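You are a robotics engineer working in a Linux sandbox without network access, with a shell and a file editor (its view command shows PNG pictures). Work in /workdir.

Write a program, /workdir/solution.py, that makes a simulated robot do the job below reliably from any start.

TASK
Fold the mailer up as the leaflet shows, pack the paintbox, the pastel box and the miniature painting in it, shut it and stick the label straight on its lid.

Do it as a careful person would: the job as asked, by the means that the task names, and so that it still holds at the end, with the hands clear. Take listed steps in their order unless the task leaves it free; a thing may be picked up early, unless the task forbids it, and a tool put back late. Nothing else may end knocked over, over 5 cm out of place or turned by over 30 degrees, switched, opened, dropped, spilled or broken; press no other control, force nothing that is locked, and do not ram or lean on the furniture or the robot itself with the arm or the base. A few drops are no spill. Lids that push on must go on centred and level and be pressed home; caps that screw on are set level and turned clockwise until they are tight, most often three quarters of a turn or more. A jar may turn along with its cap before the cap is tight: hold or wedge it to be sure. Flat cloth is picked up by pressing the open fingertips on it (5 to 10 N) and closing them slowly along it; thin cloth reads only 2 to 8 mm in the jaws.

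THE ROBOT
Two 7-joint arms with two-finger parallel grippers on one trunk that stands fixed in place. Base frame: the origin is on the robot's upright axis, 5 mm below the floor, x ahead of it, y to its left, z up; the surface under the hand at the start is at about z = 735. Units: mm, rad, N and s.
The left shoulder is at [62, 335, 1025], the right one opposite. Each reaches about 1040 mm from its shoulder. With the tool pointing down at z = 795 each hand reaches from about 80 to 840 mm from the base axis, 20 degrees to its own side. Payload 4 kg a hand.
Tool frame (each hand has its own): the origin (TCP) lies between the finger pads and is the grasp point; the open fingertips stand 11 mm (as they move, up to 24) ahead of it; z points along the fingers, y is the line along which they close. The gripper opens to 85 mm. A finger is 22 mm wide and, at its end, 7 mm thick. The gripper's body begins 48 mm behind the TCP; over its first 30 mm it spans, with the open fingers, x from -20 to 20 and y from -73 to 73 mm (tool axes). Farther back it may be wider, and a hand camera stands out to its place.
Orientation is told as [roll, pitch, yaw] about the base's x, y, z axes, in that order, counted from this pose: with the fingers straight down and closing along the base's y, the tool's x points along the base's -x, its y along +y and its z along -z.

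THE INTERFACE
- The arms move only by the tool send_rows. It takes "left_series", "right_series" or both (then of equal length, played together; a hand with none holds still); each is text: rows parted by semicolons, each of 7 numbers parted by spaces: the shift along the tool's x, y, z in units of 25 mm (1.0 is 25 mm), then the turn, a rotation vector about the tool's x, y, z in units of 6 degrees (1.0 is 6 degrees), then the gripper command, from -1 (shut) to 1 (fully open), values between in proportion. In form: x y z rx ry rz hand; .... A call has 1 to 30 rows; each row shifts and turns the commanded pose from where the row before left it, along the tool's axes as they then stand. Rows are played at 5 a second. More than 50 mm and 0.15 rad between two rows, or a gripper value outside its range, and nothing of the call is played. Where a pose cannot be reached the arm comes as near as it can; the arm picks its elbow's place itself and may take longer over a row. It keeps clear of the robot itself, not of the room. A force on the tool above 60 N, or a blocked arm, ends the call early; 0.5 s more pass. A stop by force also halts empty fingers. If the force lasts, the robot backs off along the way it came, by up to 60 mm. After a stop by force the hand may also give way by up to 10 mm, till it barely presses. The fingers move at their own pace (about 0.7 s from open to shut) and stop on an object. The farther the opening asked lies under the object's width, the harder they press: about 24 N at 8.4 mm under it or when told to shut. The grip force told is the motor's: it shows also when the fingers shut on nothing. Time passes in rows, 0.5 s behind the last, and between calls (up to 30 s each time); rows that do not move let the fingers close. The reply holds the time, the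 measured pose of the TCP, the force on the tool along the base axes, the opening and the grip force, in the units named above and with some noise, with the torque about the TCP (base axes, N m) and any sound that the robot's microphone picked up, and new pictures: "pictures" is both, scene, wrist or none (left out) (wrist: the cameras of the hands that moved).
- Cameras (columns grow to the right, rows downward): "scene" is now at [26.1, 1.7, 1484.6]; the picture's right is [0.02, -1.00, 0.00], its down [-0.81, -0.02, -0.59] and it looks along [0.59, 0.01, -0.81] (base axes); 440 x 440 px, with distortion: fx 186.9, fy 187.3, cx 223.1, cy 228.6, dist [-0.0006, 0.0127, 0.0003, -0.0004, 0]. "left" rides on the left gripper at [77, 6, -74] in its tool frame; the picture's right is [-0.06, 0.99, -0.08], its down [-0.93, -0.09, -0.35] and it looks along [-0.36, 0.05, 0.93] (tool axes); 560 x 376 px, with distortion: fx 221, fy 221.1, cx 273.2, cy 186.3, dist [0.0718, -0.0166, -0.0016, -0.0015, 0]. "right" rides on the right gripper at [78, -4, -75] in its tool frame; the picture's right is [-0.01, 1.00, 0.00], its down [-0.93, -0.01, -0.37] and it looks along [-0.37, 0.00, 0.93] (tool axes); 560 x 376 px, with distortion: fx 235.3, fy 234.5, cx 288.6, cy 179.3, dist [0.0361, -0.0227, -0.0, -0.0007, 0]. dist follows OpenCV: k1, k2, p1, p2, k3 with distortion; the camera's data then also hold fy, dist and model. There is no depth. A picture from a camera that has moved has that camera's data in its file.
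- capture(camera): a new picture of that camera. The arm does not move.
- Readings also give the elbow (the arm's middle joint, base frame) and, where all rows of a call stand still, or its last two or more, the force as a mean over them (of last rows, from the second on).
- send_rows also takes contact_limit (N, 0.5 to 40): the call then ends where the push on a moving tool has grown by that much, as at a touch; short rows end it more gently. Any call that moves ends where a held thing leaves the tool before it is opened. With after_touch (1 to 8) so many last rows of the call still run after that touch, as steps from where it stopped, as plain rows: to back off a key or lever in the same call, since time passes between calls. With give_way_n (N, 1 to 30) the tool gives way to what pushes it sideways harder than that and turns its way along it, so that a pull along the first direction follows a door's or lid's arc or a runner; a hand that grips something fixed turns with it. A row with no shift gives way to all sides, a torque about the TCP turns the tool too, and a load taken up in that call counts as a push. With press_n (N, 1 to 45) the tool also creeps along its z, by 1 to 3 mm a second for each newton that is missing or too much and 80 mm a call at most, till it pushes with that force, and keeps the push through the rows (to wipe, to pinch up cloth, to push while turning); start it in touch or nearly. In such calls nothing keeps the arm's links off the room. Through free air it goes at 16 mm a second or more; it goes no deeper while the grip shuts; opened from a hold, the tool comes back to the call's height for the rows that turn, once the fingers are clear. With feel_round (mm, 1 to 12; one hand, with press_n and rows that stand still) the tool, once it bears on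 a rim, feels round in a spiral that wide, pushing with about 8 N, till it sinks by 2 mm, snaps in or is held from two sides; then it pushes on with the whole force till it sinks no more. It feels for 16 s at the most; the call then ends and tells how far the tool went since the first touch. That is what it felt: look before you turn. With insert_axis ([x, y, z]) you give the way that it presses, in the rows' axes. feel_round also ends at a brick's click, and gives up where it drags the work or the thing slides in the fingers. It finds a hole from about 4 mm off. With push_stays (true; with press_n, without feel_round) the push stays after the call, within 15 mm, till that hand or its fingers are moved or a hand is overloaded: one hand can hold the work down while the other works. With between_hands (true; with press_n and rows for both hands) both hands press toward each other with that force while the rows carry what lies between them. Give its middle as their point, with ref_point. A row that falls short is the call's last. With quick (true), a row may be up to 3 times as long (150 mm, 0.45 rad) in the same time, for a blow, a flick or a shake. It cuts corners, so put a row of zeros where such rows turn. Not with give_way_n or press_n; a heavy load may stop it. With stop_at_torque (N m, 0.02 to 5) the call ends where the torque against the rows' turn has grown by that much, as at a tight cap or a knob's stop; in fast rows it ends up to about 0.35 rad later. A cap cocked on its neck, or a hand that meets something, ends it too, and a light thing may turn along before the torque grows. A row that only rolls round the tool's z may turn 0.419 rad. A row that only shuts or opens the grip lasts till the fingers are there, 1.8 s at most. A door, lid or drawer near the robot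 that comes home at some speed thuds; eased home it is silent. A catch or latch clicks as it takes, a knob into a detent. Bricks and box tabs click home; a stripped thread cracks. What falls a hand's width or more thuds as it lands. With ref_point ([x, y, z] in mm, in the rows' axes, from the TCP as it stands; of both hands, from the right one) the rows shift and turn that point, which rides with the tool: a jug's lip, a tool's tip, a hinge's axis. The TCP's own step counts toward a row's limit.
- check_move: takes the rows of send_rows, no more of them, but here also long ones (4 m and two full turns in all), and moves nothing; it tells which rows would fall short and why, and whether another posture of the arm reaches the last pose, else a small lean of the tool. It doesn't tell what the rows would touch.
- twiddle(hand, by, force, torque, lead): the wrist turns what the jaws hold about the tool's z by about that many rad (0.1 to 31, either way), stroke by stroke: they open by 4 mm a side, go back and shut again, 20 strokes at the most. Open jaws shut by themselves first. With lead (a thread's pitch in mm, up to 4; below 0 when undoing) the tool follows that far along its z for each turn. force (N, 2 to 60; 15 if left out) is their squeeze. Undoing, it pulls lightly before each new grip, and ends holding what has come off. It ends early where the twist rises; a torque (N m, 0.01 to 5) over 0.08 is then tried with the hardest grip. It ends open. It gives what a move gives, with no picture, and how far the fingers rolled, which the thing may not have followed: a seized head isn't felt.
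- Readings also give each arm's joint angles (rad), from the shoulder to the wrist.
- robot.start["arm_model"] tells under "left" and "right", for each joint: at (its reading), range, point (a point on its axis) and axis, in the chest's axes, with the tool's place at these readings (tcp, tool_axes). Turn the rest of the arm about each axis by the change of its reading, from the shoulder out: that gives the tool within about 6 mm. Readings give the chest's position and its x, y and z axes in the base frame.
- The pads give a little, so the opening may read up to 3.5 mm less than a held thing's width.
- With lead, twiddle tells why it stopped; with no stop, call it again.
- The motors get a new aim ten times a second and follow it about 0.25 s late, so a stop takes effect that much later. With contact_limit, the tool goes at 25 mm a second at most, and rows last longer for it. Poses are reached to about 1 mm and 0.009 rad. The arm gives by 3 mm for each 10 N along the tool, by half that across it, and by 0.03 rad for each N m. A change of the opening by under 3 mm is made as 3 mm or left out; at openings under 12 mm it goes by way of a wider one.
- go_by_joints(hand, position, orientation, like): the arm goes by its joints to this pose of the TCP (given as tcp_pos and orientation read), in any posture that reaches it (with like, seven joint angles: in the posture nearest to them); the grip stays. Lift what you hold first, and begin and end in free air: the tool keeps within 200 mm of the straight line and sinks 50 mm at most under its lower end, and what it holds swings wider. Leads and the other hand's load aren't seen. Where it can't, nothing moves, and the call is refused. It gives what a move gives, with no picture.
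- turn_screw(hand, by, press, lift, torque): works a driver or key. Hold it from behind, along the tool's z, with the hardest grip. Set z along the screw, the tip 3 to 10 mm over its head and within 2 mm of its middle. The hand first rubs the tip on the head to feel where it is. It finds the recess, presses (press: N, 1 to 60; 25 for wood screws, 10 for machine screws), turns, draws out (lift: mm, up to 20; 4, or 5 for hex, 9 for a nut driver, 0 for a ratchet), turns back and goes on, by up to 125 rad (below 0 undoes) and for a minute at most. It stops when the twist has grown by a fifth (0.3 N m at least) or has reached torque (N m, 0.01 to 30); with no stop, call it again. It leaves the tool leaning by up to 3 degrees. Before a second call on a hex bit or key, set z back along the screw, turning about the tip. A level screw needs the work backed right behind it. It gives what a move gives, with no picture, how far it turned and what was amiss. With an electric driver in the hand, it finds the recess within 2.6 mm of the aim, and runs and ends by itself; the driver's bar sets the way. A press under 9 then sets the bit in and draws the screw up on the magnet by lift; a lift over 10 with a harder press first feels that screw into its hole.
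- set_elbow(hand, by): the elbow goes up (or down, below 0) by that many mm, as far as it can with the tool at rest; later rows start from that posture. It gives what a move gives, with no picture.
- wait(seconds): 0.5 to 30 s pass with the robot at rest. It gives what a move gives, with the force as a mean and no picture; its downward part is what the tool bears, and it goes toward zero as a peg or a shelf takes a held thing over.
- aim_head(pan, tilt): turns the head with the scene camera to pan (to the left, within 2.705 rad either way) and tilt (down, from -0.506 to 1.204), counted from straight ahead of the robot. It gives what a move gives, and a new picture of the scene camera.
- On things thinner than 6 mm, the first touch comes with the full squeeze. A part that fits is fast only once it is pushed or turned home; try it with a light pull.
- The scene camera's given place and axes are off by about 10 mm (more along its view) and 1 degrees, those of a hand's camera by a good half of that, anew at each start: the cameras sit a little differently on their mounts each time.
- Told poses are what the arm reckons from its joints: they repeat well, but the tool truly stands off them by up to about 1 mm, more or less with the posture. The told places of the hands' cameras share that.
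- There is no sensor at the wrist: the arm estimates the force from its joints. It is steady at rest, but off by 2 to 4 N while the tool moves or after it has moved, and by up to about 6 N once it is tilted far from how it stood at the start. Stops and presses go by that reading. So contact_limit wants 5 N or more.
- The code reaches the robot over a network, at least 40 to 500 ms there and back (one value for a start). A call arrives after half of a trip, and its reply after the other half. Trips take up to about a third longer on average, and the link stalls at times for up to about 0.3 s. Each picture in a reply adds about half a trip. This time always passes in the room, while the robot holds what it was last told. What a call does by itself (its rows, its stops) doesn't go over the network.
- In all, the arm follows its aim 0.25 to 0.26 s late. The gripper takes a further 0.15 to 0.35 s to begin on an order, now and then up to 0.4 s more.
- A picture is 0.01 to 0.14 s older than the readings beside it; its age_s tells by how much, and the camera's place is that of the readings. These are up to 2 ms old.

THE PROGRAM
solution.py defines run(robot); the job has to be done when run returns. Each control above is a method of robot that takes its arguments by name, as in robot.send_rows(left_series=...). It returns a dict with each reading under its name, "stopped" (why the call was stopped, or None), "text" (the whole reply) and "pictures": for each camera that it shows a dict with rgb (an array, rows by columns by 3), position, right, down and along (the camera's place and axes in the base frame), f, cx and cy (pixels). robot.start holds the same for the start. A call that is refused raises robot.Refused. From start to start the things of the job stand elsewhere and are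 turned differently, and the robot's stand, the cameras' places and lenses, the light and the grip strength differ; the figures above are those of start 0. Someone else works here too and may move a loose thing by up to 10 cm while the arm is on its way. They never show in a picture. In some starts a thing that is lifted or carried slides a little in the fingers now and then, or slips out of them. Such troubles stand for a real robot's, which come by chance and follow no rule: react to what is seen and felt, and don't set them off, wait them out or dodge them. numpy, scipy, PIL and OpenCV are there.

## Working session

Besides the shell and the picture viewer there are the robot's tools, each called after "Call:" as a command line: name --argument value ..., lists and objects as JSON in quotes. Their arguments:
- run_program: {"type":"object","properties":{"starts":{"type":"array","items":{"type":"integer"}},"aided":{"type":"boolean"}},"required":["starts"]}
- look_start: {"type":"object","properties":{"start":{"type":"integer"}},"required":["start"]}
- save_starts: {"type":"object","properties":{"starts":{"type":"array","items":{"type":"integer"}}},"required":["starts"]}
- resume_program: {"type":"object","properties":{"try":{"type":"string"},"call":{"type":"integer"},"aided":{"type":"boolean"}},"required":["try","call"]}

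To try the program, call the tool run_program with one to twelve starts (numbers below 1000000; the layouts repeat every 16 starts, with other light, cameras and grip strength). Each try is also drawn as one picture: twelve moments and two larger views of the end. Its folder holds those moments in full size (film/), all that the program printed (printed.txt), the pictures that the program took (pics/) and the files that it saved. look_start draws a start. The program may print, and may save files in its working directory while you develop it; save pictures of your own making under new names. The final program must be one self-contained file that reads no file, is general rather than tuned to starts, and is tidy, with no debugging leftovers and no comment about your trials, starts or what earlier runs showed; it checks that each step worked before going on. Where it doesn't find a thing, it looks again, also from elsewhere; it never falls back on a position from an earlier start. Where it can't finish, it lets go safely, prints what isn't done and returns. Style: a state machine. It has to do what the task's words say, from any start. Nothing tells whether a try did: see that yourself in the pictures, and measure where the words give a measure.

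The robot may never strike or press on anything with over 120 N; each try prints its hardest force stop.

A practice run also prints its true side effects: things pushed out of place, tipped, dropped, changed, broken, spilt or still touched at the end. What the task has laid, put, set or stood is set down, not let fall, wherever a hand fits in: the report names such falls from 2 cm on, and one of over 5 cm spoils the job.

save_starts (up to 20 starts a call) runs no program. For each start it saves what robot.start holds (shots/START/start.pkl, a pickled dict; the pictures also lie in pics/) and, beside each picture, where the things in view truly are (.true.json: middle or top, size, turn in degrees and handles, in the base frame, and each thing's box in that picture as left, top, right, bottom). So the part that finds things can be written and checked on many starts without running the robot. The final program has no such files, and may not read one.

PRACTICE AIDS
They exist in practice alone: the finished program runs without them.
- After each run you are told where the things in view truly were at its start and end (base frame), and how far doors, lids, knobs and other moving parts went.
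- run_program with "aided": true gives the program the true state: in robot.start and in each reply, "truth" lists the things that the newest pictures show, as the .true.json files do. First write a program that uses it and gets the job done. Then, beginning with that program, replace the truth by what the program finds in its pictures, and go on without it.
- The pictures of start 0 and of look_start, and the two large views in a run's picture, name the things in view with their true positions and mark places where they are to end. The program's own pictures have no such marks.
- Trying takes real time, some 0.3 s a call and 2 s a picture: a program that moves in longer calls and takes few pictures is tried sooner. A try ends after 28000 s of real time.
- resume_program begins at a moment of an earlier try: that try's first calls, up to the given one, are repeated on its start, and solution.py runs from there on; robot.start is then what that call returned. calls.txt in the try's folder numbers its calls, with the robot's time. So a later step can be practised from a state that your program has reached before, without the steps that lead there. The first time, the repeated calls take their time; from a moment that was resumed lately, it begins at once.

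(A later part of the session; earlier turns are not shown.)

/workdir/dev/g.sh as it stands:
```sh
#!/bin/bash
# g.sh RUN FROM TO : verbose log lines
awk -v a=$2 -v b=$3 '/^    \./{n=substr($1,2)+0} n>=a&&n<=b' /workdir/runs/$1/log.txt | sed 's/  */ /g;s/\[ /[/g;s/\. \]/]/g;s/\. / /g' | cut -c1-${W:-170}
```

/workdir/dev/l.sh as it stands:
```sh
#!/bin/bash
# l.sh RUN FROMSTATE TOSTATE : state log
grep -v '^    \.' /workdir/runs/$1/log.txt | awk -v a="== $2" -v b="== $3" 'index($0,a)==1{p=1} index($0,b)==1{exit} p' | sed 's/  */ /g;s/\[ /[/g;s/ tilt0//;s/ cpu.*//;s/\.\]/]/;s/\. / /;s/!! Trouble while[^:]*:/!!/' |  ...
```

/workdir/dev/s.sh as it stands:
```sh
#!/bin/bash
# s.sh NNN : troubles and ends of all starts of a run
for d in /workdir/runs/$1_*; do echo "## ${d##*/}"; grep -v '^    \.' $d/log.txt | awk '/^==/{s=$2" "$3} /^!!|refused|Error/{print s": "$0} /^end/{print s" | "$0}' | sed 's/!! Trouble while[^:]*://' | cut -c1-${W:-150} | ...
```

```bash
cd /workdir; dev/s.sh 066
```

```text
## 066_start100
CREASE_TUCK #773:    refused go_by_joints it found no way there; nothing moved
FINISH #905: !! The mailer is packed, shut and labelled.
FINISH #905 | end #907 t1734 real 42380..45326 cpu 142
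## 066_start101
PACK_PAINTBOX #612:  stopped in row 4 (left hand): the held thing left the tool; the commanded pose is now the measured one
FINISH #866: !! The mailer is packed, shut and labelled.
FINISH #866 | end #868 t1736 real 42414..45440 cpu 166
## 066_start102
CALIBRATE #6:    refused go_by_joints it found no way there; nothing moved
MAKE_ROOM #65:  stopped in row 6 (left hand): the held thing left the tool; the commanded pose is now the measured one
RAISE_BACK #283:  the back wall still lies flat
FIRST_WING #845:    refused go_by_joints it found no way there; nothing moved
CREASE_TUCK #909:    refused go_by_joints it found no way there; nothing moved
FINISH #1055: !! The mailer is packed, shut and labelled.
FINISH #1055 | end #1057 t1981 real 42350..45765 cpu 178
## 066_start87
MAKE_ROOM #61:  stopped in row 5 (left hand): the held thing left the tool; the commanded pose is now the measured one
PACK_PAINTBOX #712:  stopped in row 5 (left hand): the held thing left the tool; the commanded pose is now the measured one
FINISH #963: !! The mailer is packed, shut and labelled.
FINISH #963 | end #965 t2018 real 42380..45614 cpu 167
## 066_start88
LEFT_EARS #545:    refused go_by_joints it found no way there; nothing moved
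PACK_PAINTING #652:  stopped in row 15 (left hand): the held thing left the tool; the commanded pose is now the measured one
PACK_PAINTBOX #767:  stopped in row 8 (left hand): the held thing left the tool; the commanded pose is now the measured one
FINISH #1025: !! The mailer is packed, shut and labelled.
FINISH #1025 | end #1027 t1836 real 42350..45553 cpu 170
## 066_start90
PACK_PAINTBOX #691:  the paintbox is not to be seen in the mailer
PACK_PAINTBOX #737:  the paintbox is not to be seen in the mailer
PACK_PAINTBOX #752:  the paintbox is not to be seen in the mailer
PACK_PAINTBOX #767:  the paintbox is not to be seen in the mailer
PACK_PAINTBOX #782:  the paintbox is not to be seen in the mailer
FINISH #993: !! The mailer is packed, shut and labelled.
FINISH #993 | end #995 t2183 real 42351..45846 cpu 162
## 066_start91
MAKE_ROOM #59:  the pastel box has moved
LEFT_EARS #563:    refused go_by_joints it found no way there; nothing moved
CREASE_TUCK #850:    refused go_by_joints it found no way there; nothing moved
PEEL #911:  the right arm has no free way to where it is needed
PEEL #926:  the right arm has no free way to where it is needed
PEEL #940:  the right arm has no free way to where it is needed
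PEEL #954:  the right arm has no free way to where it is needed
PEEL #968:  the right arm has no free way to where it is needed
PEEL #982:  the right arm has no free way to where it is needed
PEEL #982: !! Not done: peeling the label off; laying the label on the lid; tacking the label down and letting go of it; pressing the label down; taki
PEEL #982 | end #990 t2068 real 42415..45627 cpu 178
## 066_start93
CREASE_TUCK #797:    refused go_by_joints it found no way there; nothing moved
FINISH #937: !! The mailer is packed, shut and labelled.
FINISH #937 | end #939 t1865 real 42350..45502 cpu 155
## 066_start94
MAKE_ROOM #50:  stopped in row 5 (left hand): the held thing left the tool; the commanded pose is now the measured one
RIGHT_SIDE #446:  the tabs did not click home
CREASE_TUCK #838:    refused go_by_joints it found no way there; nothing moved
SHUT #865:  the lid is not down
SHUT #906:  the lid is not down
SHUT #938:  the lid is not down
SHUT #970:  the lid is not down
SHUT #1011:  the lid is not down
SHUT #1051:  the lid is not down
SHUT #1051: !! Not done: shutting the lid; peeling the label off; laying the label on the lid; tacking the label down and letting go of it; pressing t
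SHUT #1051 | end #1080 t2210 real 42381..45865 cpu 220
## 066_start96
CREASE_TUCK #774:    refused go_by_joints it found no way there; nothing moved
FINISH #920: !! The mailer is packed, shut and labelled.
FINISH #920 | end #922 t1713 real 42414..45441 cpu 151
## 066_start98
MAKE_ROOM #55:  the pastel box has moved
PACK_PASTELS #718:  the pastel box has moved
PACK_PASTELS #737:  the pastel box has moved
PACK_PASTELS #757:  the pastel box has moved
PACK_PASTELS #777:  the pastel box has moved
PACK_PASTELS #796:  the pastel box has moved
PACK_PAINTBOX #846:  the paintbox is not to be seen in the mailer
PACK_PAINTBOX #884:  the paintbox is not to be seen in the mailer
PACK_PAINTBOX #900:  the paintbox is not to be seen in the mailer
PACK_PAINTBOX #918:  the paintbox is not to be seen in the mailer
PACK_PAINTBOX #936:  the paintbox is not to be seen in the mailer
FIRST_WING #961:    refused go_by_joints it found no way there; nothing moved
CREASE_TUCK #1023:    refused go_by_joints it found no way there; nothing moved
FINISH #1160: !! The mailer is packed, shut and labelled.
FINISH #1160 | end #1161 t2172 real 42380..45718 cpu 138
## 066_start99
MAKE_ROOM #59:  stopped in row 4 (left hand): the held thing left the tool; the commanded pose is now the measured one
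PACK_PAINTBOX #702:  stopped in row 4 (left hand): the held thing left the tool; the commanded pose is now the measured one
CREASE_TUCK #819:    refused go_by_joints it found no way there; nothing moved
FINISH #951: !! The mailer is packed, shut and labelled.
FINISH #951 | end #953 t1815 real 42413..45445 cpu 139
```

```bash
cd /workdir && for s in 88 91 94 102; do echo "### $s"; W=170 dev/l.sh 066_start$s PACK_PAINTING XX | sed -E 's/ (LBE|LFE|RBE|RFE)=[0-9()-]*//g'; done
```

```text
### 88
== PACK_PAINTING #652 t1140
 I a0.87 #661 [512 60] -73.6  BW=89 FW=90 L=2(1)
 # 677 ['stopped in row 15 (left hand): the held thing left the tool; the commanded pose is now the measured one']
!! stopped in row 15 (left hand): the held thing left the tool; the commanded pose is now the measured one
 # 678 ['heard: thud']
 I a0.83 #687 [512 61] -74.1  BW=89(90) FW=90(90) L=2(1)
== PACK_PAINTING #687 t1206
 I a0.82 #727 [512 61] -74.1  BW=89(90) FW=90(90) L=2(1) pas[1 -1 12] y-90 t0
== PACK_PASTELS #727 t1268
 I a0.84 #767 [512 61] -74.1  BW=89(90) FW=90(90) L=2(1) pas[2 -1 12] y-90 t0
== PACK_PAINTBOX #767 t1334
 # 782 ['heard: thud', 'stopped in row 8 (left hand): the held thing left the tool; the commanded pose is now the measured one']
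!! stopped in row 8 (left hand): the held thing left the tool; the commanded pose is now the measured one
 I a0.83 #791 [512 61] -74.1  BW=89(90) FW=90(90) L=2(1) pas[1 -1 12] y-90 t0
== PACK_PAINTBOX #791 t1380
 I a0.84 #831 [511 61] -74.2  BW=89(90) FW=91(90) pas[1 -2 12] y-90 t0 pai[1 -10 28] y-180 t0
== FIRST_WING #831 t1433
 I a0.86 #842 [512 60] -74.1  BW=89(90) FW=90(90) L=2(1) pas[0 -2 12] y-90 t0 pai[1 -11 28] y-180 t0
 I a0.88 #859 [512 60] -74.0  BW=89(89) FW=90(90) RLW=92(92) pas[0 -2 12] y-90 t0 pai[1 -11 28] y180 t0
== SECOND_WING #859 t1506
 I a0.81 #877 [511 60] -74.3  BW=89(90) FW=90(90) RLW=91(92) pas[1 -2 12] y-90 t0 pai[2 -10 28] y-180 t0
 I a0.76 #893 [511 60] -74.1  BW=89(89) FW=90(90) LLW=93(93) RLW=93(92) pas[0 -2 12] y-90 t0 pai[1 -11 28] y-180 t0
== CREASE_TUCK #893 t1585
 I a0.77 #900 [511 60] -74.2  BW=89(89) FW=90(90) LLW=93(93) RLW=91(92) pas[0 -2 12] y-90 t0 pai[1 -10 28] y-180 t0
 I a0.81 #917 [510 59] -74.1  BW=90(89) FW=90(90) L=-3(-1) LLW=92(93) RLW=93(92) TF=53(52) pas[0 -1 12] y-90 t0 pai[1 -10 28] y-180 t0
== SHUT #917 t1630
 I a0.82 #929 [510 60] -74.2  BW=89(89) FW=90(90) LLW=92(93) RLW=93(92) TF=52(52) pas[1 -1 12] y-90 t0 pai[2 -10 28] y-180 t0
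 I a0.90 #950 [507 60] -73.8  BW=91(91) FW=90(89) L=90(91) LLW=92(93) RLW=93(91) TF=90(88) pas[0 -1 12] y-90 t0 pai[1 -9 28] y180 t0
== PEEL #950 t1707
== LAY #973 t1762
== TACK #975 t1766
== SMOOTH #985 t1787
 I a0.88 #1025 [506 60] -73.7  BW=91(91) FW=90(89) L=89(92) lab[24 -1 72] y-0 t2
== FINISH #1025 t1831
!! The mailer is packed, shut and labelled.
end #1027 t1836 real 42350..45553
### 91
== PACK_PAINTING #671 t1375
 I a0.75 #684 [512 92] -73.3  BW=89 FW=90 L=2(1)
 I a0.86 #718 [512 92] -73.6  BW=89(89) FW=89 L=2(1) min[0 -4 11] y-89 t0
== PACK_PASTELS #718 t1458
 I a0.89 #752 [511 92] -73.6  BW=89(89) FW=89(89) L=2(1) min[0 -3 11] y-89 t0 pas[1 -2 27] y90 t0
== PACK_PAINTBOX #752 t1528
 I a0.86 #788 [512 92] -73.7  BW=89 FW=89(89) L=2(1) min[0 -5 11] y-89 t0 pas[1 -3 27] y90 t0 pai[0 -10 43] y180 t0
== FIRST_WING #788 t1605
 I a0.75 #799 [513 92] -73.0  BW=89(90) FW=90(90) L=3(1) min[-1 -4 11] y-90 t0 pas[0 -3 27] y90 t0 pai[0 -9 43] y180 t0
 I a0.82 #814 [512 92] -72.9  BW=89(89) FW=90(90) RLW=92 min[-1 -4 11] y-90 t0 pas[1 -2 27] y90 t0 pai[0 -9 43] y180 t0
== SECOND_WING #814 t1678
 I a0.86 #832 [511 93] -73.1  BW=89(90) FW=90(90) RLW=91(92) min[0 -5 11] y-89 t0 pas[1 -3 27] y90 t0 pai[0 -9 43] y-180 t0
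 I a0.83 #850 [511 92] -73.0  BW=89(89) FW=89(90) LLW=92 RLW=91(91) min[-1 -4 11] y-90 t0 pas[1 -2 27] y90 t0 pai[0 -9 43] y-180 t0
== CREASE_TUCK #850 t1775
 I a0.83 #857 [511 92] -73.0  BW=89(89) FW=89(90) LLW=92 RLW=91(91) min[-1 -4 11] y-90 t0 pas[1 -3 27] y90 t0 pai[0 -9 43] y-180 t0
 refused go_by_joints it found no way there; nothing moved
 refused go_by_joints it found no way there; nothing moved
 I a0.91 #878 [511 93] -73.1  BW=90(89) FW=89(89) LLW=92 RLW=92(91) TF=52(51) min[0 -4 11] y-90 t0 pas[1 -2 27] y90 t0 pai[0 -9 43] y-180 t0
== SHUT #878 t1841
 I a0.87 #890 [510 93] -73.1  BW=90(89) FW=89 LLW=92(92) RLW=92(91) TF=52(51) min[0 -4 11] y-90 t0 pas[1 -2 27] y90 t0 pai[1 -9 43] y-180 t0
 I a0.93 #911 [507 93] -72.3  BW=91(91) FW=91(89) L=94(91) LLW=78(92) RLW=92 TF=90(88) min[-1 -3 11] y-90 t0 pas[-1 -2 27] y89 t0 pai[-1 -8 43] y179 t0
== PEEL #911 t1920
!! the right arm has no free way to where it is needed
 I a0.91 #926 [507 93] -72.2  BW=91(91) FW=90(89) L=94(91) min[-1 -3 11] y-90 t0 pas[-1 -2 27] y89 t0 pai[-1 -8 43] y179 t0
== PEEL #926 t1949
!! the right arm has no free way to where it is needed
 I a0.91 #940 [507 93] -72.2  BW=91(91) FW=90(89) L=94(91) min[-1 -3 11] y-90 t0 pas[-1 -2 27] y89 t0 pai[-1 -8 43] y179 t0
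== PEEL #940 t1975
!! the right arm has no free way to where it is needed
 I a0.91 #954 [507 92] -72.2  BW=91(91) FW=90(89) L=94(91) min[-1 -3 11] y-90 t0 pas[-1 -2 27] y89 t0 pai[-1 -8 43] y179 t0
== PEEL #954 t2000
!! the right arm has no free way to where it is needed
 I a0.91 #968 [507 93] -72.3  BW=91(91) FW=90(89) L=94(91) min[-1 -3 11] y-90 t0 pas[-1 -2 27] y89 t0 pai[-1 -8 43] y179 t0
== PEEL #968 t2026
!! the right arm has no free way to where it is needed
 I a0.93 #982 [507 93] -72.3  BW=91(91) FW=90(89) L=94(91) min[-1 -3 11] y-90 t0 pas[-1 -2 27] y89 t0 pai[-1 -8 43] y179 t0
== PEEL #982 t2051
!! the right arm has no free way to where it is needed
!! Not done: peeling the label off; laying the label on the lid; tacking the label down and letting go of it; pressing the label down; taking the hands away
end #990 t2068 real 42415..45627
### 94
== PACK_PAINTING #669 t1312
 I a0.91 #679 [492 35] -81.9  BW=89 FW=89
 I a0.81 #716 [492 35] -82.2  BW=89 FW=89(89) min[0 -2 12] y-90 t0
== PACK_PASTELS #716 t1396
 I a0.82 #748 [492 35] -82.2  BW=89 FW=90(89) min[0 -2 12] y-90 t0 pas[1 -3 27] y89 t0
== PACK_PAINTBOX #748 t1450
 I a0.81 #776 [492 35] -82.2  BW=89 FW=89(89) min[0 -2 12] y-90 t0 pas[0 -3 27] y89 t0 pai[0 -8 42] y-180 t0
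== FIRST_WING #776 t1492
 I a0.87 #787 [493 35] -81.8  BW=89(89) FW=89(89) min[0 -3 12] y-90 t0 pas[1 -4 27] y90 t0 pai[0 -9 42] y180 t0
 I a0.92 #803 [492 35] -81.8  BW=89(89) FW=89(90) RLW=93 min[0 -2 12] y-90 t0 pas[1 -3 27] y90 t0 pai[-1 -8 42] y180 t0
== SECOND_WING #803 t1566
 I a0.83 #822 [491 36] -82.0  BW=89(90) FW=90(90) RLW=92(92) min[0 -2 12] y-90 t0 pas[1 -3 27] y90 t0 pai[-1 -8 42] y180 t0
 I a0.80 #838 [491 36] -81.9  BW=89(89) FW=90(90) LLW=93 RLW=93(92) min[-1 -2 12] y-90 t0 pas[1 -3 27] y90 t0 pai[-1 -8 42] y180 t0
== CREASE_TUCK #838 t1648
 I a0.80 #845 [491 36] -81.8  BW=89(89) FW=90(90) LLW=92 RLW=93(92) min[-1 -2 12] y-90 t0 pas[0 -3 27] y90 t0 pai[-1 -8 42] y180 t0
 refused go_by_joints it found no way there; nothing moved
 refused go_by_joints it found no way there; nothing moved
 I a0.85 #865 [491 37] -81.8  BW=90(89) FW=90(90) L=-2(-0) LLW=92 RLW=93(92) TF=53(52) min[-1 -1 12] y-90 t0 pas[1 -3 27] y90 t0 pai[-1 -8 42] y180 t0
== SHUT #865 t1704
 I a0.86 #877 [491 38] -81.8  BW=90 FW=90(90) L=-2(-0) LLW=92(93) RLW=94(92) TF=53(52) min[0 -2 12] y-90 t0 pas[1 -2 27] y90 t0 pai[0 -8 42] y180 t0
 I a0.86 #898 [487 39] -81.0  BW=91(91) FW=91(91) L=55(54) LLW=92(93) RLW=94 TF=56(57) min[-2 -1 12] y-90 t0 pas[-1 -1 27] y89 t0 pai[-2 -7 42] y180 t0
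!! the lid is not down
 I a0.85 #906 [487 39] -81.0  BW=91(91) FW=91(91) L=54(54) LLW=92(93) RLW=94 TF=56(57) min[-2 -1 12] y-90 t0 pas[-1 -2 27] y89 t0 pai[-2 -8 42] y180 t0
== SHUT #906 t1803
 I a0.90 #913 [487 39] -81.0  BW=91(91) FW=91(91) L=55(54) LLW=92(93) RLW=94 TF=56(57) min[-2 -2 12] y-90 t0 pas[-1 -2 27] y89 t0 pai[-2 -8 42] y180 t0
 I a0.76 #930 [497 40] -82.6  BW=82(91) FW=91(91) L=64(55) LLW=94(93) RLW=94 TF=50(50) min[-3 9 12] y-90 t0 pas[-2 8 27] y90 t0 pai[-2 3 42] y180 t0
!! the lid is not down
 I a0.87 #938 [508 42] -82.7  BW=91(91) FW=91(91) L=55(55) LLW=95(93) RLW=94 TF=50(50) min[-3 -3 12] y-90 t0 pas[-2 -3 27] y90 t0 pai[-2 -8 42] y180 t0
== SHUT #938 t1873
 I a0.88 #944 [508 42] -82.7  BW=91(91) FW=91(91) L=55(55) LLW=96(93) RLW=94 TF=50(50) min[-2 -3 12] y-90 t0 pas[-1 -3 27] y90 t0 pai[-2 -8 42] y180 t0
 I a0.77 #961 [520 42] -84.8  BW=83(91) FW=91(91) L=63(55) LLW=94(93) RLW=94 TF=50(50) min[-3 6 12] y-90 t0 pas[-1 5 27] y90 t0 pai[-3 0 42] y180 t0
!! the lid is not down
 I a0.88 #970 [530 43] -84.7  BW=91 FW=91(91) L=55(55) LLW=94(93) RLW=94(92) TF=50(50) min[-3 -4 12] y-90 t0 pas[-1 -5 27] y90 t0 pai[-3 -10 42] y180 t0
== SHUT #970 t1943
 I a0.86 #979 [530 43] -84.7  BW=91 FW=91(91) L=55(55) LLW=94(93) RLW=94(92) TF=50(50) min[-4 -4 12] y-90 t0 pas[-2 -5 27] y90 t0 pai[-3 -10 42] y180 t0
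 I a0.51 #1002 [539 43] -86.7  BW=78(91) FW=91(91) L=96(55) LLW=94(93) RLW=94 TF=96(50) min[-4 10 12] y-90 t0 pas[-3 10 27] y90 t0 pai[-4 5 42] y180 t0
!! the lid is not down
 I a0.68 #1011 [539 43] -86.6  BW=79 FW=91(91) L=67(55) LLW=95(93) RLW=94(92) TF=49(50) min[-3 10 12] y-90 t0 pas[-2 9 27] y90 t0 pai[-4 5 42] y180 t0
== SHUT #1011 t2039
 I a0.86 #1019 [553 44] -86.7  BW=91 FW=91(91) L=55(55) LLW=96(93) RLW=94(92) TF=50(50) min[-3 -5 12] y-90 t0 pas[-2 -5 27] y90 t0 pai[-4 -10 42] y180 t0
 I a0.89 #1042 [579 42] -89.0  BW=91(91) FW=91(91) L=55(55) LLW=94(93) RLW=94 TF=50(50) min[-4 -5 12] y-90 t0 pas[-3 -6 27] y89 t0 pai[-4 -11 42] y180 t0
!! the lid is not down
 I a0.88 #1051 [579 42] -89.0  BW=91 FW=91(91) L=55(55) LLW=94(93) RLW=94(92) TF=50(50) min[-4 -5 12] y-90 t0 pas[-3 -6 27] y89 t0 pai[-4 -11 42] y180 t0
== SHUT #1051 t2136
 I a0.87 #1057 [579 42] -88.9  BW=91 FW=91(91) L=55(55) LLW=94(93) RLW=94(92) TF=50(50) min[-4 -5 12] y-90 t0 pas[-3 -6 27] y89 t0 pai[-4 -11 42] y180 t0
 I a0.89 #1078 [601 41] -90.5  BW=91(91) FW=92(91) L=55(55) LLW=94(93) RLW=94 TF=50(50) min[-5 -6 12] y-90 t0 pas[-4 -6 27] y89 t0 pai[-5 -11 42] y179 t0
!! the lid is not down
!! Not done: shutting the lid; peeling the label off; laying the label on the lid; tacking the label down and letting go of it; pressing the label down; taking the hands 
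end #1080 t2210 real 42381..45865
### 102
== PACK_PAINTING #743 t1362
 I a0.86 #754 [530 152] -73.7  BW=89 FW=90(89) L=2(1)
 I a0.80 #788 [531 152] -74.0  BW=89(89) FW=89 L=2(1) min[-1 -4 11] y-89 t0
== PACK_PASTELS #788 t1432
 I a0.77 #818 [531 152] -74.0  BW=89(89) FW=89 L=2(1) min[0 -4 11] y-89 t0 pas[0 -2 27] y90 t0
== PACK_PAINTBOX #818 t1477
 I a0.78 #845 [531 151] -74.0  BW=89 FW=89(89) L=2(1) min[-1 -4 11] y-89 t0 pas[0 -2 27] y90 t0 pai[-1 -9 43] y180 t0
== FIRST_WING #845 t1515
 I a0.85 #856 [529 150] -73.8  BW=89(90) FW=90(90) L=3(1) min[0 -1 11] y-89 t0 pas[0 -1 27] y90 t0 pai[-1 -8 43] y180 t0
 refused go_by_joints it found no way there; nothing moved
 refused go_by_joints it found no way there; nothing moved
 I a0.85 #871 [529 151] -74.0  BW=89(89) FW=90(90) RLW=89 min[0 -3 11] y-89 t0 pas[1 -2 27] y90 t0 pai[0 -8 43] y180 t0
== SECOND_WING #871 t1581
 I a0.75 #891 [531 151] -74.5  BW=88(89) FW=89(89) RLW=89(89) min[-1 -3 11] y-89 t0 pas[-1 -2 27] y91 t0 pai[-2 -9 43] y180 t0
 I a0.70 #909 [532 150] -74.9  BW=87(89) FW=89(89) L=2(-1) LLW=93 RLW=88(89) min[-1 -4 11] y-89 t0 pas[-2 -2 27] y91 t0 pai[-2 -10 43] y180 t0
== CREASE_TUCK #909 t1668
 I a0.66 #916 [531 150] -74.8  BW=87(89) FW=89(89) L=2(-1) LLW=92 RLW=89(89) min[-1 -3 11] y-89 t0 pas[-2 -2 27] y91 t0 pai[-3 -9 43] y180 t0
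 refused go_by_joints it found no way there; nothing moved
 refused go_by_joints it found no way there; nothing moved
 I a0.76 #936 [531 150] -74.6  BW=89(89) FW=89(89) L=-2(-1) LLW=92 RLW=92(89) TF=54(53) min[-1 -3 11] y-89 t0 pas[-1 -2 27] y91 t0 pai[-2 -9 43] y180 t0
== SHUT #936 t1729
 I a0.75 #948 [531 150] -74.6  BW=89(89) FW=89 LLW=91(92) RLW=92(89) TF=53(53) min[-1 -2 11] y-89 t0 pas[-1 -2 27] y91 t0 pai[-2 -9 43] y180 t0
 I a0.58 #967 [526 150] -74.1  BW=91(91) FW=91(91) L=89(54) LLW=91(92) RLW=92 TF=45(60) min[-2 -3 11] y-90 t0 pas[-2 -1 27] y90 t0 pai[-3 -8 43] y-180 t0
== PEEL #967 t1796
== LAY #998 t1880
== TACK #1000 t1884
== SMOOTH #1014 t1920
 I a0.77 #1055 [523 133] -83.5  BW=91(91) FW=92(91) L=54(54) lab[14 -1 113] y5 t34
== FINISH #1055 t1973
!! The mailer is packed, shut and labelled.
end #1057 t1981 real 42350..45765
```

```bash
cd /workdir && dev/g.sh 066_start94 877 898; echo; dev/g.sh 066_start102 948 967; echo; dev/g.sh 066_start88 929 950; grep -n "def lid_clasping" -A32 dev/src/g_moves.py
```

```text
 .878 t1734 g reach:1689 l[34.7 256.4 452.6] F[-2 3 0] g30.0 s0.96
 .879 t1737 g reach:1689 l[-87.1 399.1 486] F[-1 3 0] g30.0 s1.09
 .880 t1740 g reach:1689 l[-156.2 306.9 302.5] F[0 2 0] g30.0 s0.84
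 .881 t1743 g reach:1689 l[-69.6 54.7 252.7] F[-1 2 0] g30.0 s0.15
 .882 t1745 s reach:1689 l[-70.8 56.7 258.9] F[-1 1 0] g68.8 s0.16
 .883 t1746 s follow:1697 l[-39.6 57.5 224.2] F[-2 2 0] g68.8 s0.21
 .884 t1750 s follow:1697 l[-38.9 44.4 160.4] F[1 0 4] g62.7 s0.41
 .885 t1752 s follow:1697 l[-39.3 37.8 162.9] F[0 0 3] g47.9 s0.42
 .886 t1756 s follow:1697 l[-39.5 -26.1 90] F[0 2 2] g54.3 s0.44
 .887 t1760 s follow:1697 l[-38.6 -48.9 73] F[-1 2 6] g80.9 s0.68
 .888 t1763 s shut:2241 l[-38.5 -48.3 70.4] F[1 5 13] g82.8 s0.66
 .889 t1773 w shut:2242
 .890 t1776 s shut:2243 l[-41 -51.6 103.3] F[1 1 1] g80.2 s0.69
 .891 t1776 s withdraw:1703 l[-39.8 -51.1 104.2] F[0 2 1] g80.2 s0.69
 .892 t1778 s withdraw:1706 l[-41.4 -57.9 174.8] F[1 1 0] g80.2 s0.77
 .893 t1781 s reach:1689 l[-198.5 14.8 189.2] F[-2 1 2] g80.2 s0.50
 .894 t1782 w look:1760
 .896 t1784 s reach:1689 l[-140.2 -29.2 259.3] F[-1 3 1] g80.2 s0.38
 .897 t1785 w look:1760
 I a0.86 #898 [487 39.] -81.0 err[-0.6 0.5 0.6] -0.0 tilt0 BW=91(91) FW=91(91) L=55(54) LLW=92(93) RLW=94 TF=56(57) min[-2 -1 12] y-90 t0 pas[-1 -1 27] y89 t0 pai[-2 -7 4
!! Trouble while shutting the lid: the lid is not down

 .949 t1755 s reach:1689 l[-70.9 57.1 258.2] F[1 -1 -2] g69.7 s0.06
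 .950 t1756 s follow:1697 l[-39.1 59.1 224.2] F[1 0 -1] g69.7 s0.13
 .951 t1759 s follow:1697 l[-39.4 46.2 159.5] F[-1 -2 3] g62.8 s0.31
 .952 t1761 s follow:1697 l[-39.2 40.1 162.1] F[0 -1 1] g48.1 s0.32
 .953 t1765 s follow:1697 l[-38.8 -24 89.7] F[1 1 1] g55.2 s0.33
 .954 t1769 s follow:1697 l[-38.5 -47.1 72.6] F[1 0 5] g80.7 s0.52
 .955 t1771 s shut:2241 l[-38.7 -45.6 69.9] F[2 2 11] g82.1 s0.53
 .956 t1781 w shut:2242
 .957 t1784 s shut:2243 l[-40.1 -50 103.2] F[0 0 -2] g80.0 s0.47
 .958 t1784 s withdraw:1703 l[-39.2 -47.9 103.4] F[-1 0 -2] g80.0 s0.47
 .959 t1786 s withdraw:1706 l[-39.4 -54.7 173.9] F[1 1 -2] g80.0 s0.32
 .960 t1788 g reach:1689 l[-133.1 11.9 366.7] F[1 2 -1] g80.0 s0.43
 .961 t1791 g reach:1689 l[-199 12.8 188] F[0 2 -1] g80.0 s0.41
 .962 t1792 s reach:1689 l[-199.1 13.5 190.1] F[0 2 -1] g80.0 s0.41
 .963 t1793 w look:1760
 .965 t1795 s reach:1689 l[-140.1 -23.5 256.1] F[-1 2 -2] g80.0 s0.39
 .966 t1796 w look:1760
 I a0.58 #967 [526 150.] -74.1 err[0.5 -0.2 -0.1] 0.1 tilt0 BW=91(91) FW=91(91) L=89(54) LLW=91(92) RLW=92 TF=45(60) min[-2 -3 11] y-90 t0 pas[-2 -1 27] y90 t0 pai[-3 -8 
== PEEL #967 t1796 cpu175

 .930 t1659 g reach:1689 l[46.7 239.6 448] F[1 -3 1] g30.1 s0.99
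 .931 t1662 g reach:1689 l[162.2 197.9 554.7] F[3 -4 -2] g30.1 s1.14
 .932 t1665 g reach:1689 l[155.3 62.9 395.4] F[2 -4 1] g30.1 s0.89
 .933 t1668 g reach:1689 l[-70.2 53.9 252.9] F[-1 1 0] g30.1 s0.20
 .934 t1669 s reach:1689 l[-70.2 57.8 259.4] F[0 0 -2] g68.8 s0.21
 .935 t1670 s follow:1697 l[-39.8 56.7 223.7] F[0 0 0] g68.8 s0.26
 .936 t1674 s follow:1697 l[-39.6 44.6 159.8] F[0 0 4] g64.3 s0.44
 .937 t1675 s follow:1697 l[-39.5 37.6 161.9] F[2 0 3] g48.3 s0.45
 .938 t1680 s follow:1697 l[-39.6 -27 89.6] F[-1 0 5] g55.7 s0.48
 .939 t1684 s follow:1697 l[-39.4 -51.3 71.2] F[-2 1 4] g81.3 s0.70
 .940 t1686 s shut:2241 l[-40.7 -51.2 66] F[3 2 7] g81.6 s0.68
 .941 t1696 w shut:2242
 .942 t1698 s shut:2243 l[-41.9 -52.9 102.2] F[0 2 2] g80.6 s0.72
 .943 t1699 s withdraw:1703 l[-42.3 -53.7 103.2] F[1 1 1] g80.6 s0.71
 .944 t1700 s withdraw:1706 l[-42.3 -59.8 173] F[1 1 1] g80.6 s0.79
 .945 t1703 s reach:1689 l[-199.2 13.6 188.9] F[3 -4 1] g80.6 s0.38
 .946 t1704 w look:1760
 .948 t1706 s reach:1689 l[-140.7 -33.4 259.1] F[-1 -1 1] g80.6 s0.30
 .949 t1707 w look:1760
 I a0.90 #950 [507 60.] -73.8 err[0.2 0.4 0] -0.2 tilt0 BW=91(91) FW=90(89) L=90(91) LLW=92(93) RLW=93(91) TF=90(88) pas[0 -1 12] y-90 t0 pai[1 -9 28] y180 t0
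== PEEL #950 t1707 cpu169
211:def lid_clasping(side, angles, gap=0):
212-    """One finger behind the lid and the other on the tuck flap, which keeps the flap folded."""
213-    frames = folded(angles)
214-    R = inward_tool(side, 0, angles[LID] + ramp(angles[LID], (0, -20), (20, -35)))
215-    rear = np.sign(R[1, 1])
216-    on_flap, on_lid = frames[TUCK].point(vec(side * 40, 284, -CARD / 2)), frames[LID].point(vec(0, 239, -CARD / 2))
217-    opening = (on_lid - on_flap) @ frames[LID].R[:, 2] / (rear * R[:, 1] @ frames[LID].R[:, 2]) + gap
218-    return tip_at(on_flap, R, opening, -Y * rear * opening / 2)
219-
220-
221-def lid_pushing(side, angles, tilt, opening):
222-    """The rear finger on the lid and the other ahead of the box."""
223-    R = inward_tool(side, 0, tilt)
224-    return tip_at(folded(angles)[LID].point(vec(side * 40, 194, -CARD / 2)), R, opening, Y * np.sign(R[1, 1]) * opening / 2)
225-
226-
227-def label_pinching(side, skew):
228-    """In the label's frame: a level grip on its front corner on a side, skewed out from the front."""
229-    along = vec(-side * sind(skew), cosd(skew), 0)
230-    return tip_at((side * 29, -38, 0), tool_axes(along, np.cross(side * Z, along)), 0)
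231-
232-
```

```bash
cd /workdir && for s in 87 90 93 96 98 99 100 101; do echo "### $s"; E=1 W=220 dev/l.sh 066_start$s SHUT XX | sed -E 's/ (LBE|LFE|RBE|RFE)=[0-9()-]*//g' | grep '^ I'; done; for s in 88 91 94 102; do echo "### $s"; E=1 W=220 dev/l.sh 066_start$s SHUT XX | sed -E 's/ (LBE|LFE|RBE|RFE)=[0-9()-]*//g' | grep '^ I' | head -2; done; cat dev/lib.py | head -90
```

```text
### 87
 I a0.84 #866 [510 64] -73.6 err[0.2 0.1 0.6] -0.4 BW=91 FW=90(90) L=-2(0) LLW=92(93) RLW=94(91) TF=53(52) min[1 -1 11] y-90 t0 pas[-1 -6 27] y90 t0 pai[0 -12 42] y-0 t0
 I a0.84 #887 [507 65] -72.8 err[0.3 0.3 0.6] -0.2 BW=91(91) FW=90(89) L=90(91) LLW=92(93) RLW=94 TF=90(88) min[0 -1 11] y-90 t0 pas[-2 -5 27] y90 t0 pai[-1 -12 42] y-0 t0
 I a0.87 #963 [505 66] -72.5 BW=91(91) FW=90(89) L=89(91) lab[25 0 71] y1 t2
### 90
 I a0.87 #895 [510 55] -74.6 err[-0.2 -0.1 -0.3] 0.6 BW=89 FW=90(89) LLW=92(93) RLW=93(92) TF=52(52) min[0 -4 11] y91 t0 pas[0 -4 26] y91 t0 pai[-1 -9 41] y180 t0
 I a0.86 #916 [506 56] -74.3 err[0.9 0.5 -0.3] 0.3 BW=91(91) FW=90(89) L=90(91) LLW=92(93) RLW=93 TF=90(88) min[-1 -3 11] y90 t0 pas[-1 -3 26] y90 t0 pai[-2 -8 41] y179 t0
 I a0.88 #993 [506 56] -74.2 BW=91(91) FW=90(89) L=90(92) lab[23 -1 71] y1 t2
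### 93
 I a0.81 #835 [509 59] -74.3 err[-0.2 0.3 0. ] 0.3 BW=90 FW=89(89) LLW=92(94) RLW=94(92) TF=52(52) min[-1 -2 11] y-90 t0 pas[0 -1 27] y-90 t0 pai[0 -8 42] y179 t0
 I a0.84 #856 [506 58] -73.9 err[-0.7 -0.2 0. ] -0.1 BW=91(91) FW=90(89) L=89(91) LLW=92(94) RLW=94 TF=90(88) min[-2 -2 11] y-90 t0 pas[-3 -1 27] y-90 t0 pai[-3 -8 42] y179 t0
 I a0.83 #937 [505 57] -74.3 err[-0.9 -0.1 0. ] 0.3 BW=91(91) FW=90(90) L=84(92) lab[23 -12 72] y1 t2
### 96
 I a0.82 #815 [473 30] -82.1 err[0.9 0.3 0.5] 0.1 BW=90(89) FW=89 L=-2(-0) LLW=89(91) RLW=93(91) TF=52(51) min[1 -3 11] y-90 t0 pas[1 -2 26] y90 t0 pai[3 -10 43] y-180 t0
 I a0.83 #836 [471 30] -81.7 err[0.1 -0.5 0.5] -0.3 BW=91(91) FW=90(89) L=90(91) LLW=89(91) RLW=93 TF=90(88) min[0 -3 11] y-90 t0 pas[-1 -2 26] y90 t0 pai[1 -11 43] y180 t0
 I a0.86 #920 [471 30] -81.7 BW=91(91) FW=90(89) L=92(92) lab[24 -6 71] y-0 t2
### 98
 I a0.86 #1062 [522 190] -73.5 err[0.8 1.1 0.9] 0.5 BW=89(89) FW=90 LLW=91(92) RLW=92(90) TF=52(51) min[0 -2 12] y90 t0 pas[1 -2 29] y90 t0 pai[0 -7 45] y179 t0
 I a0.91 #1083 [520 191] -72.5 err[1.2 0.4 0.9] -0.5 BW=91(91) FW=90(89) L=91(91) LLW=91(92) RLW=92 TF=84(88) min[1 -3 12] y89 t0 pas[2 -3 29] y89 t0 pai[2 -8 45] y179 t0
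 I a0.84 #1160 [519 191] -72.5 BW=91(91) FW=90(89) L=91(91) lab[23 -4 71] y-1 t2
### 99
 I a0.89 #859 [510 58] -73.8 err[0.1 -0.3 -0.4] -0.2 BW=89 FW=90(89) LLW=92(93) RLW=92(92) TF=52(52) min[0 -3 10] y-90 t0 pas[-1 -2 26] y-90 t0 pai[-1 -8 43] y180 t0
 I a0.91 #880 [508 58] -73.3 err[-0.1 0. -0.4] 0.3 BW=91(91) FW=90(89) L=95(91) LLW=78(93) RLW=92 TF=90(88) min[-1 -2 10] y-90 t0 pas[-3 -1 26] y-91 t0 pai[-1 -8 43] y-180 t0
 I a0.91 #951 [508 58] -73.2 BW=91(91) FW=90(89) L=96(92) lab[25 -2 71] y1 t2
### 100
 I a0.88 #811 [513 58] -74.7 err[0.3 0.9 1.2] -0.3 BW=90 FW=89(89) L=-2(-0) LLW=92(92) RLW=94(92) TF=53(52) min[2 -2 12] y91 t0 pas[0 0 27] y-90 t0 pai[0 -8 43] y-179 t0
 I a0.83 #832 [511 58] -74.2 err[-0.8 1.4 1.2] 0.2 BW=91(91) FW=90(89) L=89(91) LLW=92(92) RLW=94 TF=90(88) min[0 -1 12] y90 t0 pas[-2 1 27] y-91 t0 pai[-2 -7 43] y-180 t0
 I a0.85 #905 [510 59] -74.0 BW=91(91) FW=90(89) L=91(92) lab[23 -2 72] y-0 t2
### 101
 I a0.77 #769 [529 1] -73.6 err[-1.9 -1.7 0.7] -0.4 BW=91 FW=90(89) L=-3(-0) LLW=91(94) RLW=95(92) TF=54(52) min[-2 -4 11] y90 t0 pas[-1 -4 27] y90 t0 pai[-2 -11 43] y-0 t0
 I a0.85 #790 [526 2] -73.2 err[-0.3 -2.8 0.7] 0.2 BW=91(91) FW=90(89) L=93(91) LLW=78(94) RLW=95 TF=90(88) min[-2 -3 11] y89 t0 pas[0 -3 27] y89 t0 pai[-3 -10 43] y-1 t0
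 I a0.89 #866 [524 1] -73.1 BW=91(91) FW=90(89) L=94(92) lab[23 -4 71] y0 t2
### 88
 I a0.82 #929 [510 60] -74.2 err[0.2 0.1 0. ] 0.2 BW=89(89) FW=90(90) LLW=92(93) RLW=93(92) TF=52(52) pas[1 -1 12] y-90 t0 pai[2 -10 28] y-180 t0
 I a0.90 #950 [507 60] -73.8 err[0.2 0.4 0. ] -0.2 BW=91(91) FW=90(89) L=90(91) LLW=92(93) RLW=93(91) TF=90(88) pas[0 -1 12] y-90 t0 pai[1 -9 28] y180 t0
### 91
 I a0.87 #890 [510 93] -73.1 err[0.6 0.1 -0.1] 0.1 BW=90(89) FW=89 LLW=92(92) RLW=92(91) TF=52(51) min[0 -4 11] y-90 t0 pas[1 -2 27] y90 t0 pai[1 -9 43] y-180 t0
 I a0.93 #911 [507 93] -72.3 err[-0.3 0. -0.1] 0.3 BW=91(91) FW=91(89) L=94(91) LLW=78(92) RLW=92 TF=90(88) min[-1 -3 11] y-90 t0 pas[-1 -2 27] y89 t0 pai[-1 -8 43] y179 t0
### 94
 I a0.86 #877 [491 38] -81.8 err[0.1 0. 0.6] -0.2 BW=90 FW=90(90) L=-2(-0) LLW=92(93) RLW=94(92) TF=53(52) min[0 -2 12] y-90 t0 pas[1 -2 27] y90 t0 pai[0 -8 42] y180 t0
 I a0.86 #898 [487 39] -81.0 err[-0.6 0.5 0.6] -0.0 BW=91(91) FW=91(91) L=55(54) LLW=92(93) RLW=94 TF=56(57) min[-2 -1 12] y-90 t0 pas[-1 -1 27] y89 t0 pai[-2 -7 42] y180 t0
### 102
 I a0.75 #948 [531 150] -74.6 err[0.4 0.1 -0.1] 0.6 BW=89(89) FW=89 LLW=91(92) RLW=92(89) TF=53(53) min[-1 -2 11] y-89 t0 pas[-1 -2 27] y91 t0 pai[-2 -9 43] y180 t0
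 I a0.58 #967 [526 150] -74.1 err[0.5 -0.2 -0.1] 0.1 BW=91(91) FW=91(91) L=89(54) LLW=91(92) RLW=92 TF=45(60) min[-2 -3 11] y-90 t0 pas[-2 -1 27] y90 t0 pai[-3 -8 43] y-180 t0
# dev helper: loads the modules into one namespace
import glob,json,pickle,sys,time,numpy as np,cv2
for _f in sorted(glob.glob('/workdir/dev/src/[a-y]_*.py')): exec(compile(open(_f).read(),_f,'exec'))
np.set_printoptions(precision=1,suppress=True,linewidth=200,legacy="1.25")
class _S:
    class Refused(Exception): pass
    def __init__(s,n): s.start=pickle.load(open(f'/workdir/shots/{n}/start.pkl','rb'))
def shot(n):
    rig=Rig(_S(n)); c,r=(np.concatenate(p) for p in zip(*(h.balls() for h in rig.hands.values())))
    T={t['name']:t for k in ('left','right','scene') for t in json.load(open(f'/workdir/shots/{n}/pics/000_{k}.true.json'))['things']}
    return rig,{k:View(p,np.zeros(7),c,r) for k,p in rig.robot.start['pictures'].items()},T
def canvas(v,s=1): return cv2.resize(v.rgb[:,:,::-1].astype(np.uint8),None,fx=s,fy=s,interpolation=cv2.INTER_CUBIC)
def dots(im,v,P,col,s=1,r=0):
    for u in (v.project(P)+.5)*s-.5:
        if u[0]>=0: cv2.circle(im,(int(round(u[0])),int(round(u[1]))),r,col,-1)
def wire(im,v,b,col,s=1):
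    C=np.array(list(product(*zip(b.low,b.high))),float)
    for i in range(8):
        for k in (1,2,4):
            if not i&k: dots(im,v,b.frame.point(np.linspace(C[i],C[i|k],40)),col,s)
def sheet(ims,cols,out='/tmp/m.png'):
    H=max(i.shape[0] for i in ims);W=max(i.shape[1] for i in ims); g=np.zeros((-(-len(ims)//cols)*H,cols*W,3),np.uint8)
    for k,i in enumerate(ims): g[k//cols*H:k//cols*H+i.shape[0],k%cols*W:k%cols*W+i.shape[1]]=i
    cv2.imwrite(out,g)
def shots(run):
    """[(view, record)] of a run"""
    d=glob.glob(f'/workdir/runs/{run}*')[0]; recs=[eval(l,{**globals(),'array':np.array,'inf':np.inf}) for l in open(d+'/shots.txt')]
    files=sorted(glob.glob(d+'/pics/*.png'),key=lambda f:int(f.split('/')[-1].split('_')[0])); files=[f for f in files if '/000_' not in f]; out=[]
    for r in recs[::-1]:
        while r['camera'] not in files[-1].split('/')[-1]: files.pop()
        f=files.pop(); p=json.load(open(f[:-4]+'.json')); p['rgb']=cv2.imread(f)[:,:,::-1]
        class R: start=r['readings']
        rig=Rig(R); r['file']=f; r['rig']=rig
        out.append((View(p,np.r_[r["job"]["mounts"][r["camera"]],0][:7],*(np.concatenate(q) for q in zip(*(h.balls() for h in rig.hands.values())))),r))
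    return out[::-1]
def _short(n): return ''.join(w[0] for w in n.split()[1:]).upper()
def mine(k):
    if isinstance(k, str): return _short('m ' + k)
    return NAMES[k[1]][0].upper() + (k[2][0].upper() + 'E' if k[0] == EAR else 'LW' if k[0] == WING else _short('m ' + k[0]))
def inspections(run):
    """[(n, views, guess job, true mailer)]; angles not in view are taken from the nearest earlier/later record"""
    S=shots(run); ns={int(l.split('#')[1].split()[0]) for l in open(glob.glob(f'/workdir/runs/{run}*')[0]+'/log.txt') if l.startswith('   I a')}; out=[]
    for i,(v,r) in enumerate(S):
        if r['n'] in ns:
            k=i
            while S[k-1][1]['n'] not in ns and S[k-1][1]['camera']==r['camera'] and i-k<NV-1: k-=1
            g=r['job']['mailer']; T={}
            for _,q in S[k:i+1]: T.update(q['truth'])
            A={_short(n):t['now'] for n,t in T.items() if 'now' in t}
            out.append((r['n'],[a for a,_ in S[k:i+1]],r['job'],Mailer(level_frame(*T['mailer']['centre'][:2],g.frame.o[2],T['mailer']['yaw']),{c:A[mine(c)] for c in PANELS if mine(c) in A})))
    return out
NV=2
def overlay(v,m,s=2,pad=25):
    im=canvas(v,s); e=Edges(v,m,2.5); P=m.marks(v.eye)[0]; dots(im,v,P[e.sought],(0,0,255),s,1); dots(im,v,P[e.found[abs(e.misses(m))<1.3]],(0,200,0),s,1)
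    U=v.project(P); a=np.maximum(U.min(0)-pad,0).astype(int)*s; b=(U.max(0)+pad).astype(int)*s
    return im[a[1]:b[1],a[0]:b[0]]
def job_at(run,n):
    """a Job in the state of a capture or state start (no robot)"""
    d=glob.glob(f'/workdir/runs/{run}*')[0]
    r=[eval(l,{**globals(),'array':np.array,'inf':np.inf}) for f in ('/data.txt','/shots.txt') for l in open(d+f) if l.startswith("{'n': %d,"%n)][0]
    class R: start=r['readings']
    j=Job(R); j.__dict__.update(r['job'])
    for k,(aim,load) in r['aims'].items(): j.hands[k].aim,j.hands[k].load=aim,np.array(load).reshape(-1,4)
    return j
def why(j,side,path):
    h=j.hands[side]; a=h.around(j.blocks()); rows=filled_in(path)
    P,e=h.arm.options(rows,h.joints,a)
    print('n',len(P),'ease %.2f'%e.max(initial=-9),'noarm %.2f'%h.arm.ease(P,rows,Surroundings(a.blocks)).max(),'bare %.2f'%h.arm.ease(P,rows,Surroundings(h.body)).max(),'gap0',a.gaps(*swept_balls(path[:1])).min().round(),'now',a.gaps(*h.balls()).min().round(),
      'routes',[Router(h.arm,h.tool_balls(),a,h.joints,P[k]).search() is not None for k in np.argsort(-e)[:3]])
    return P,e
```

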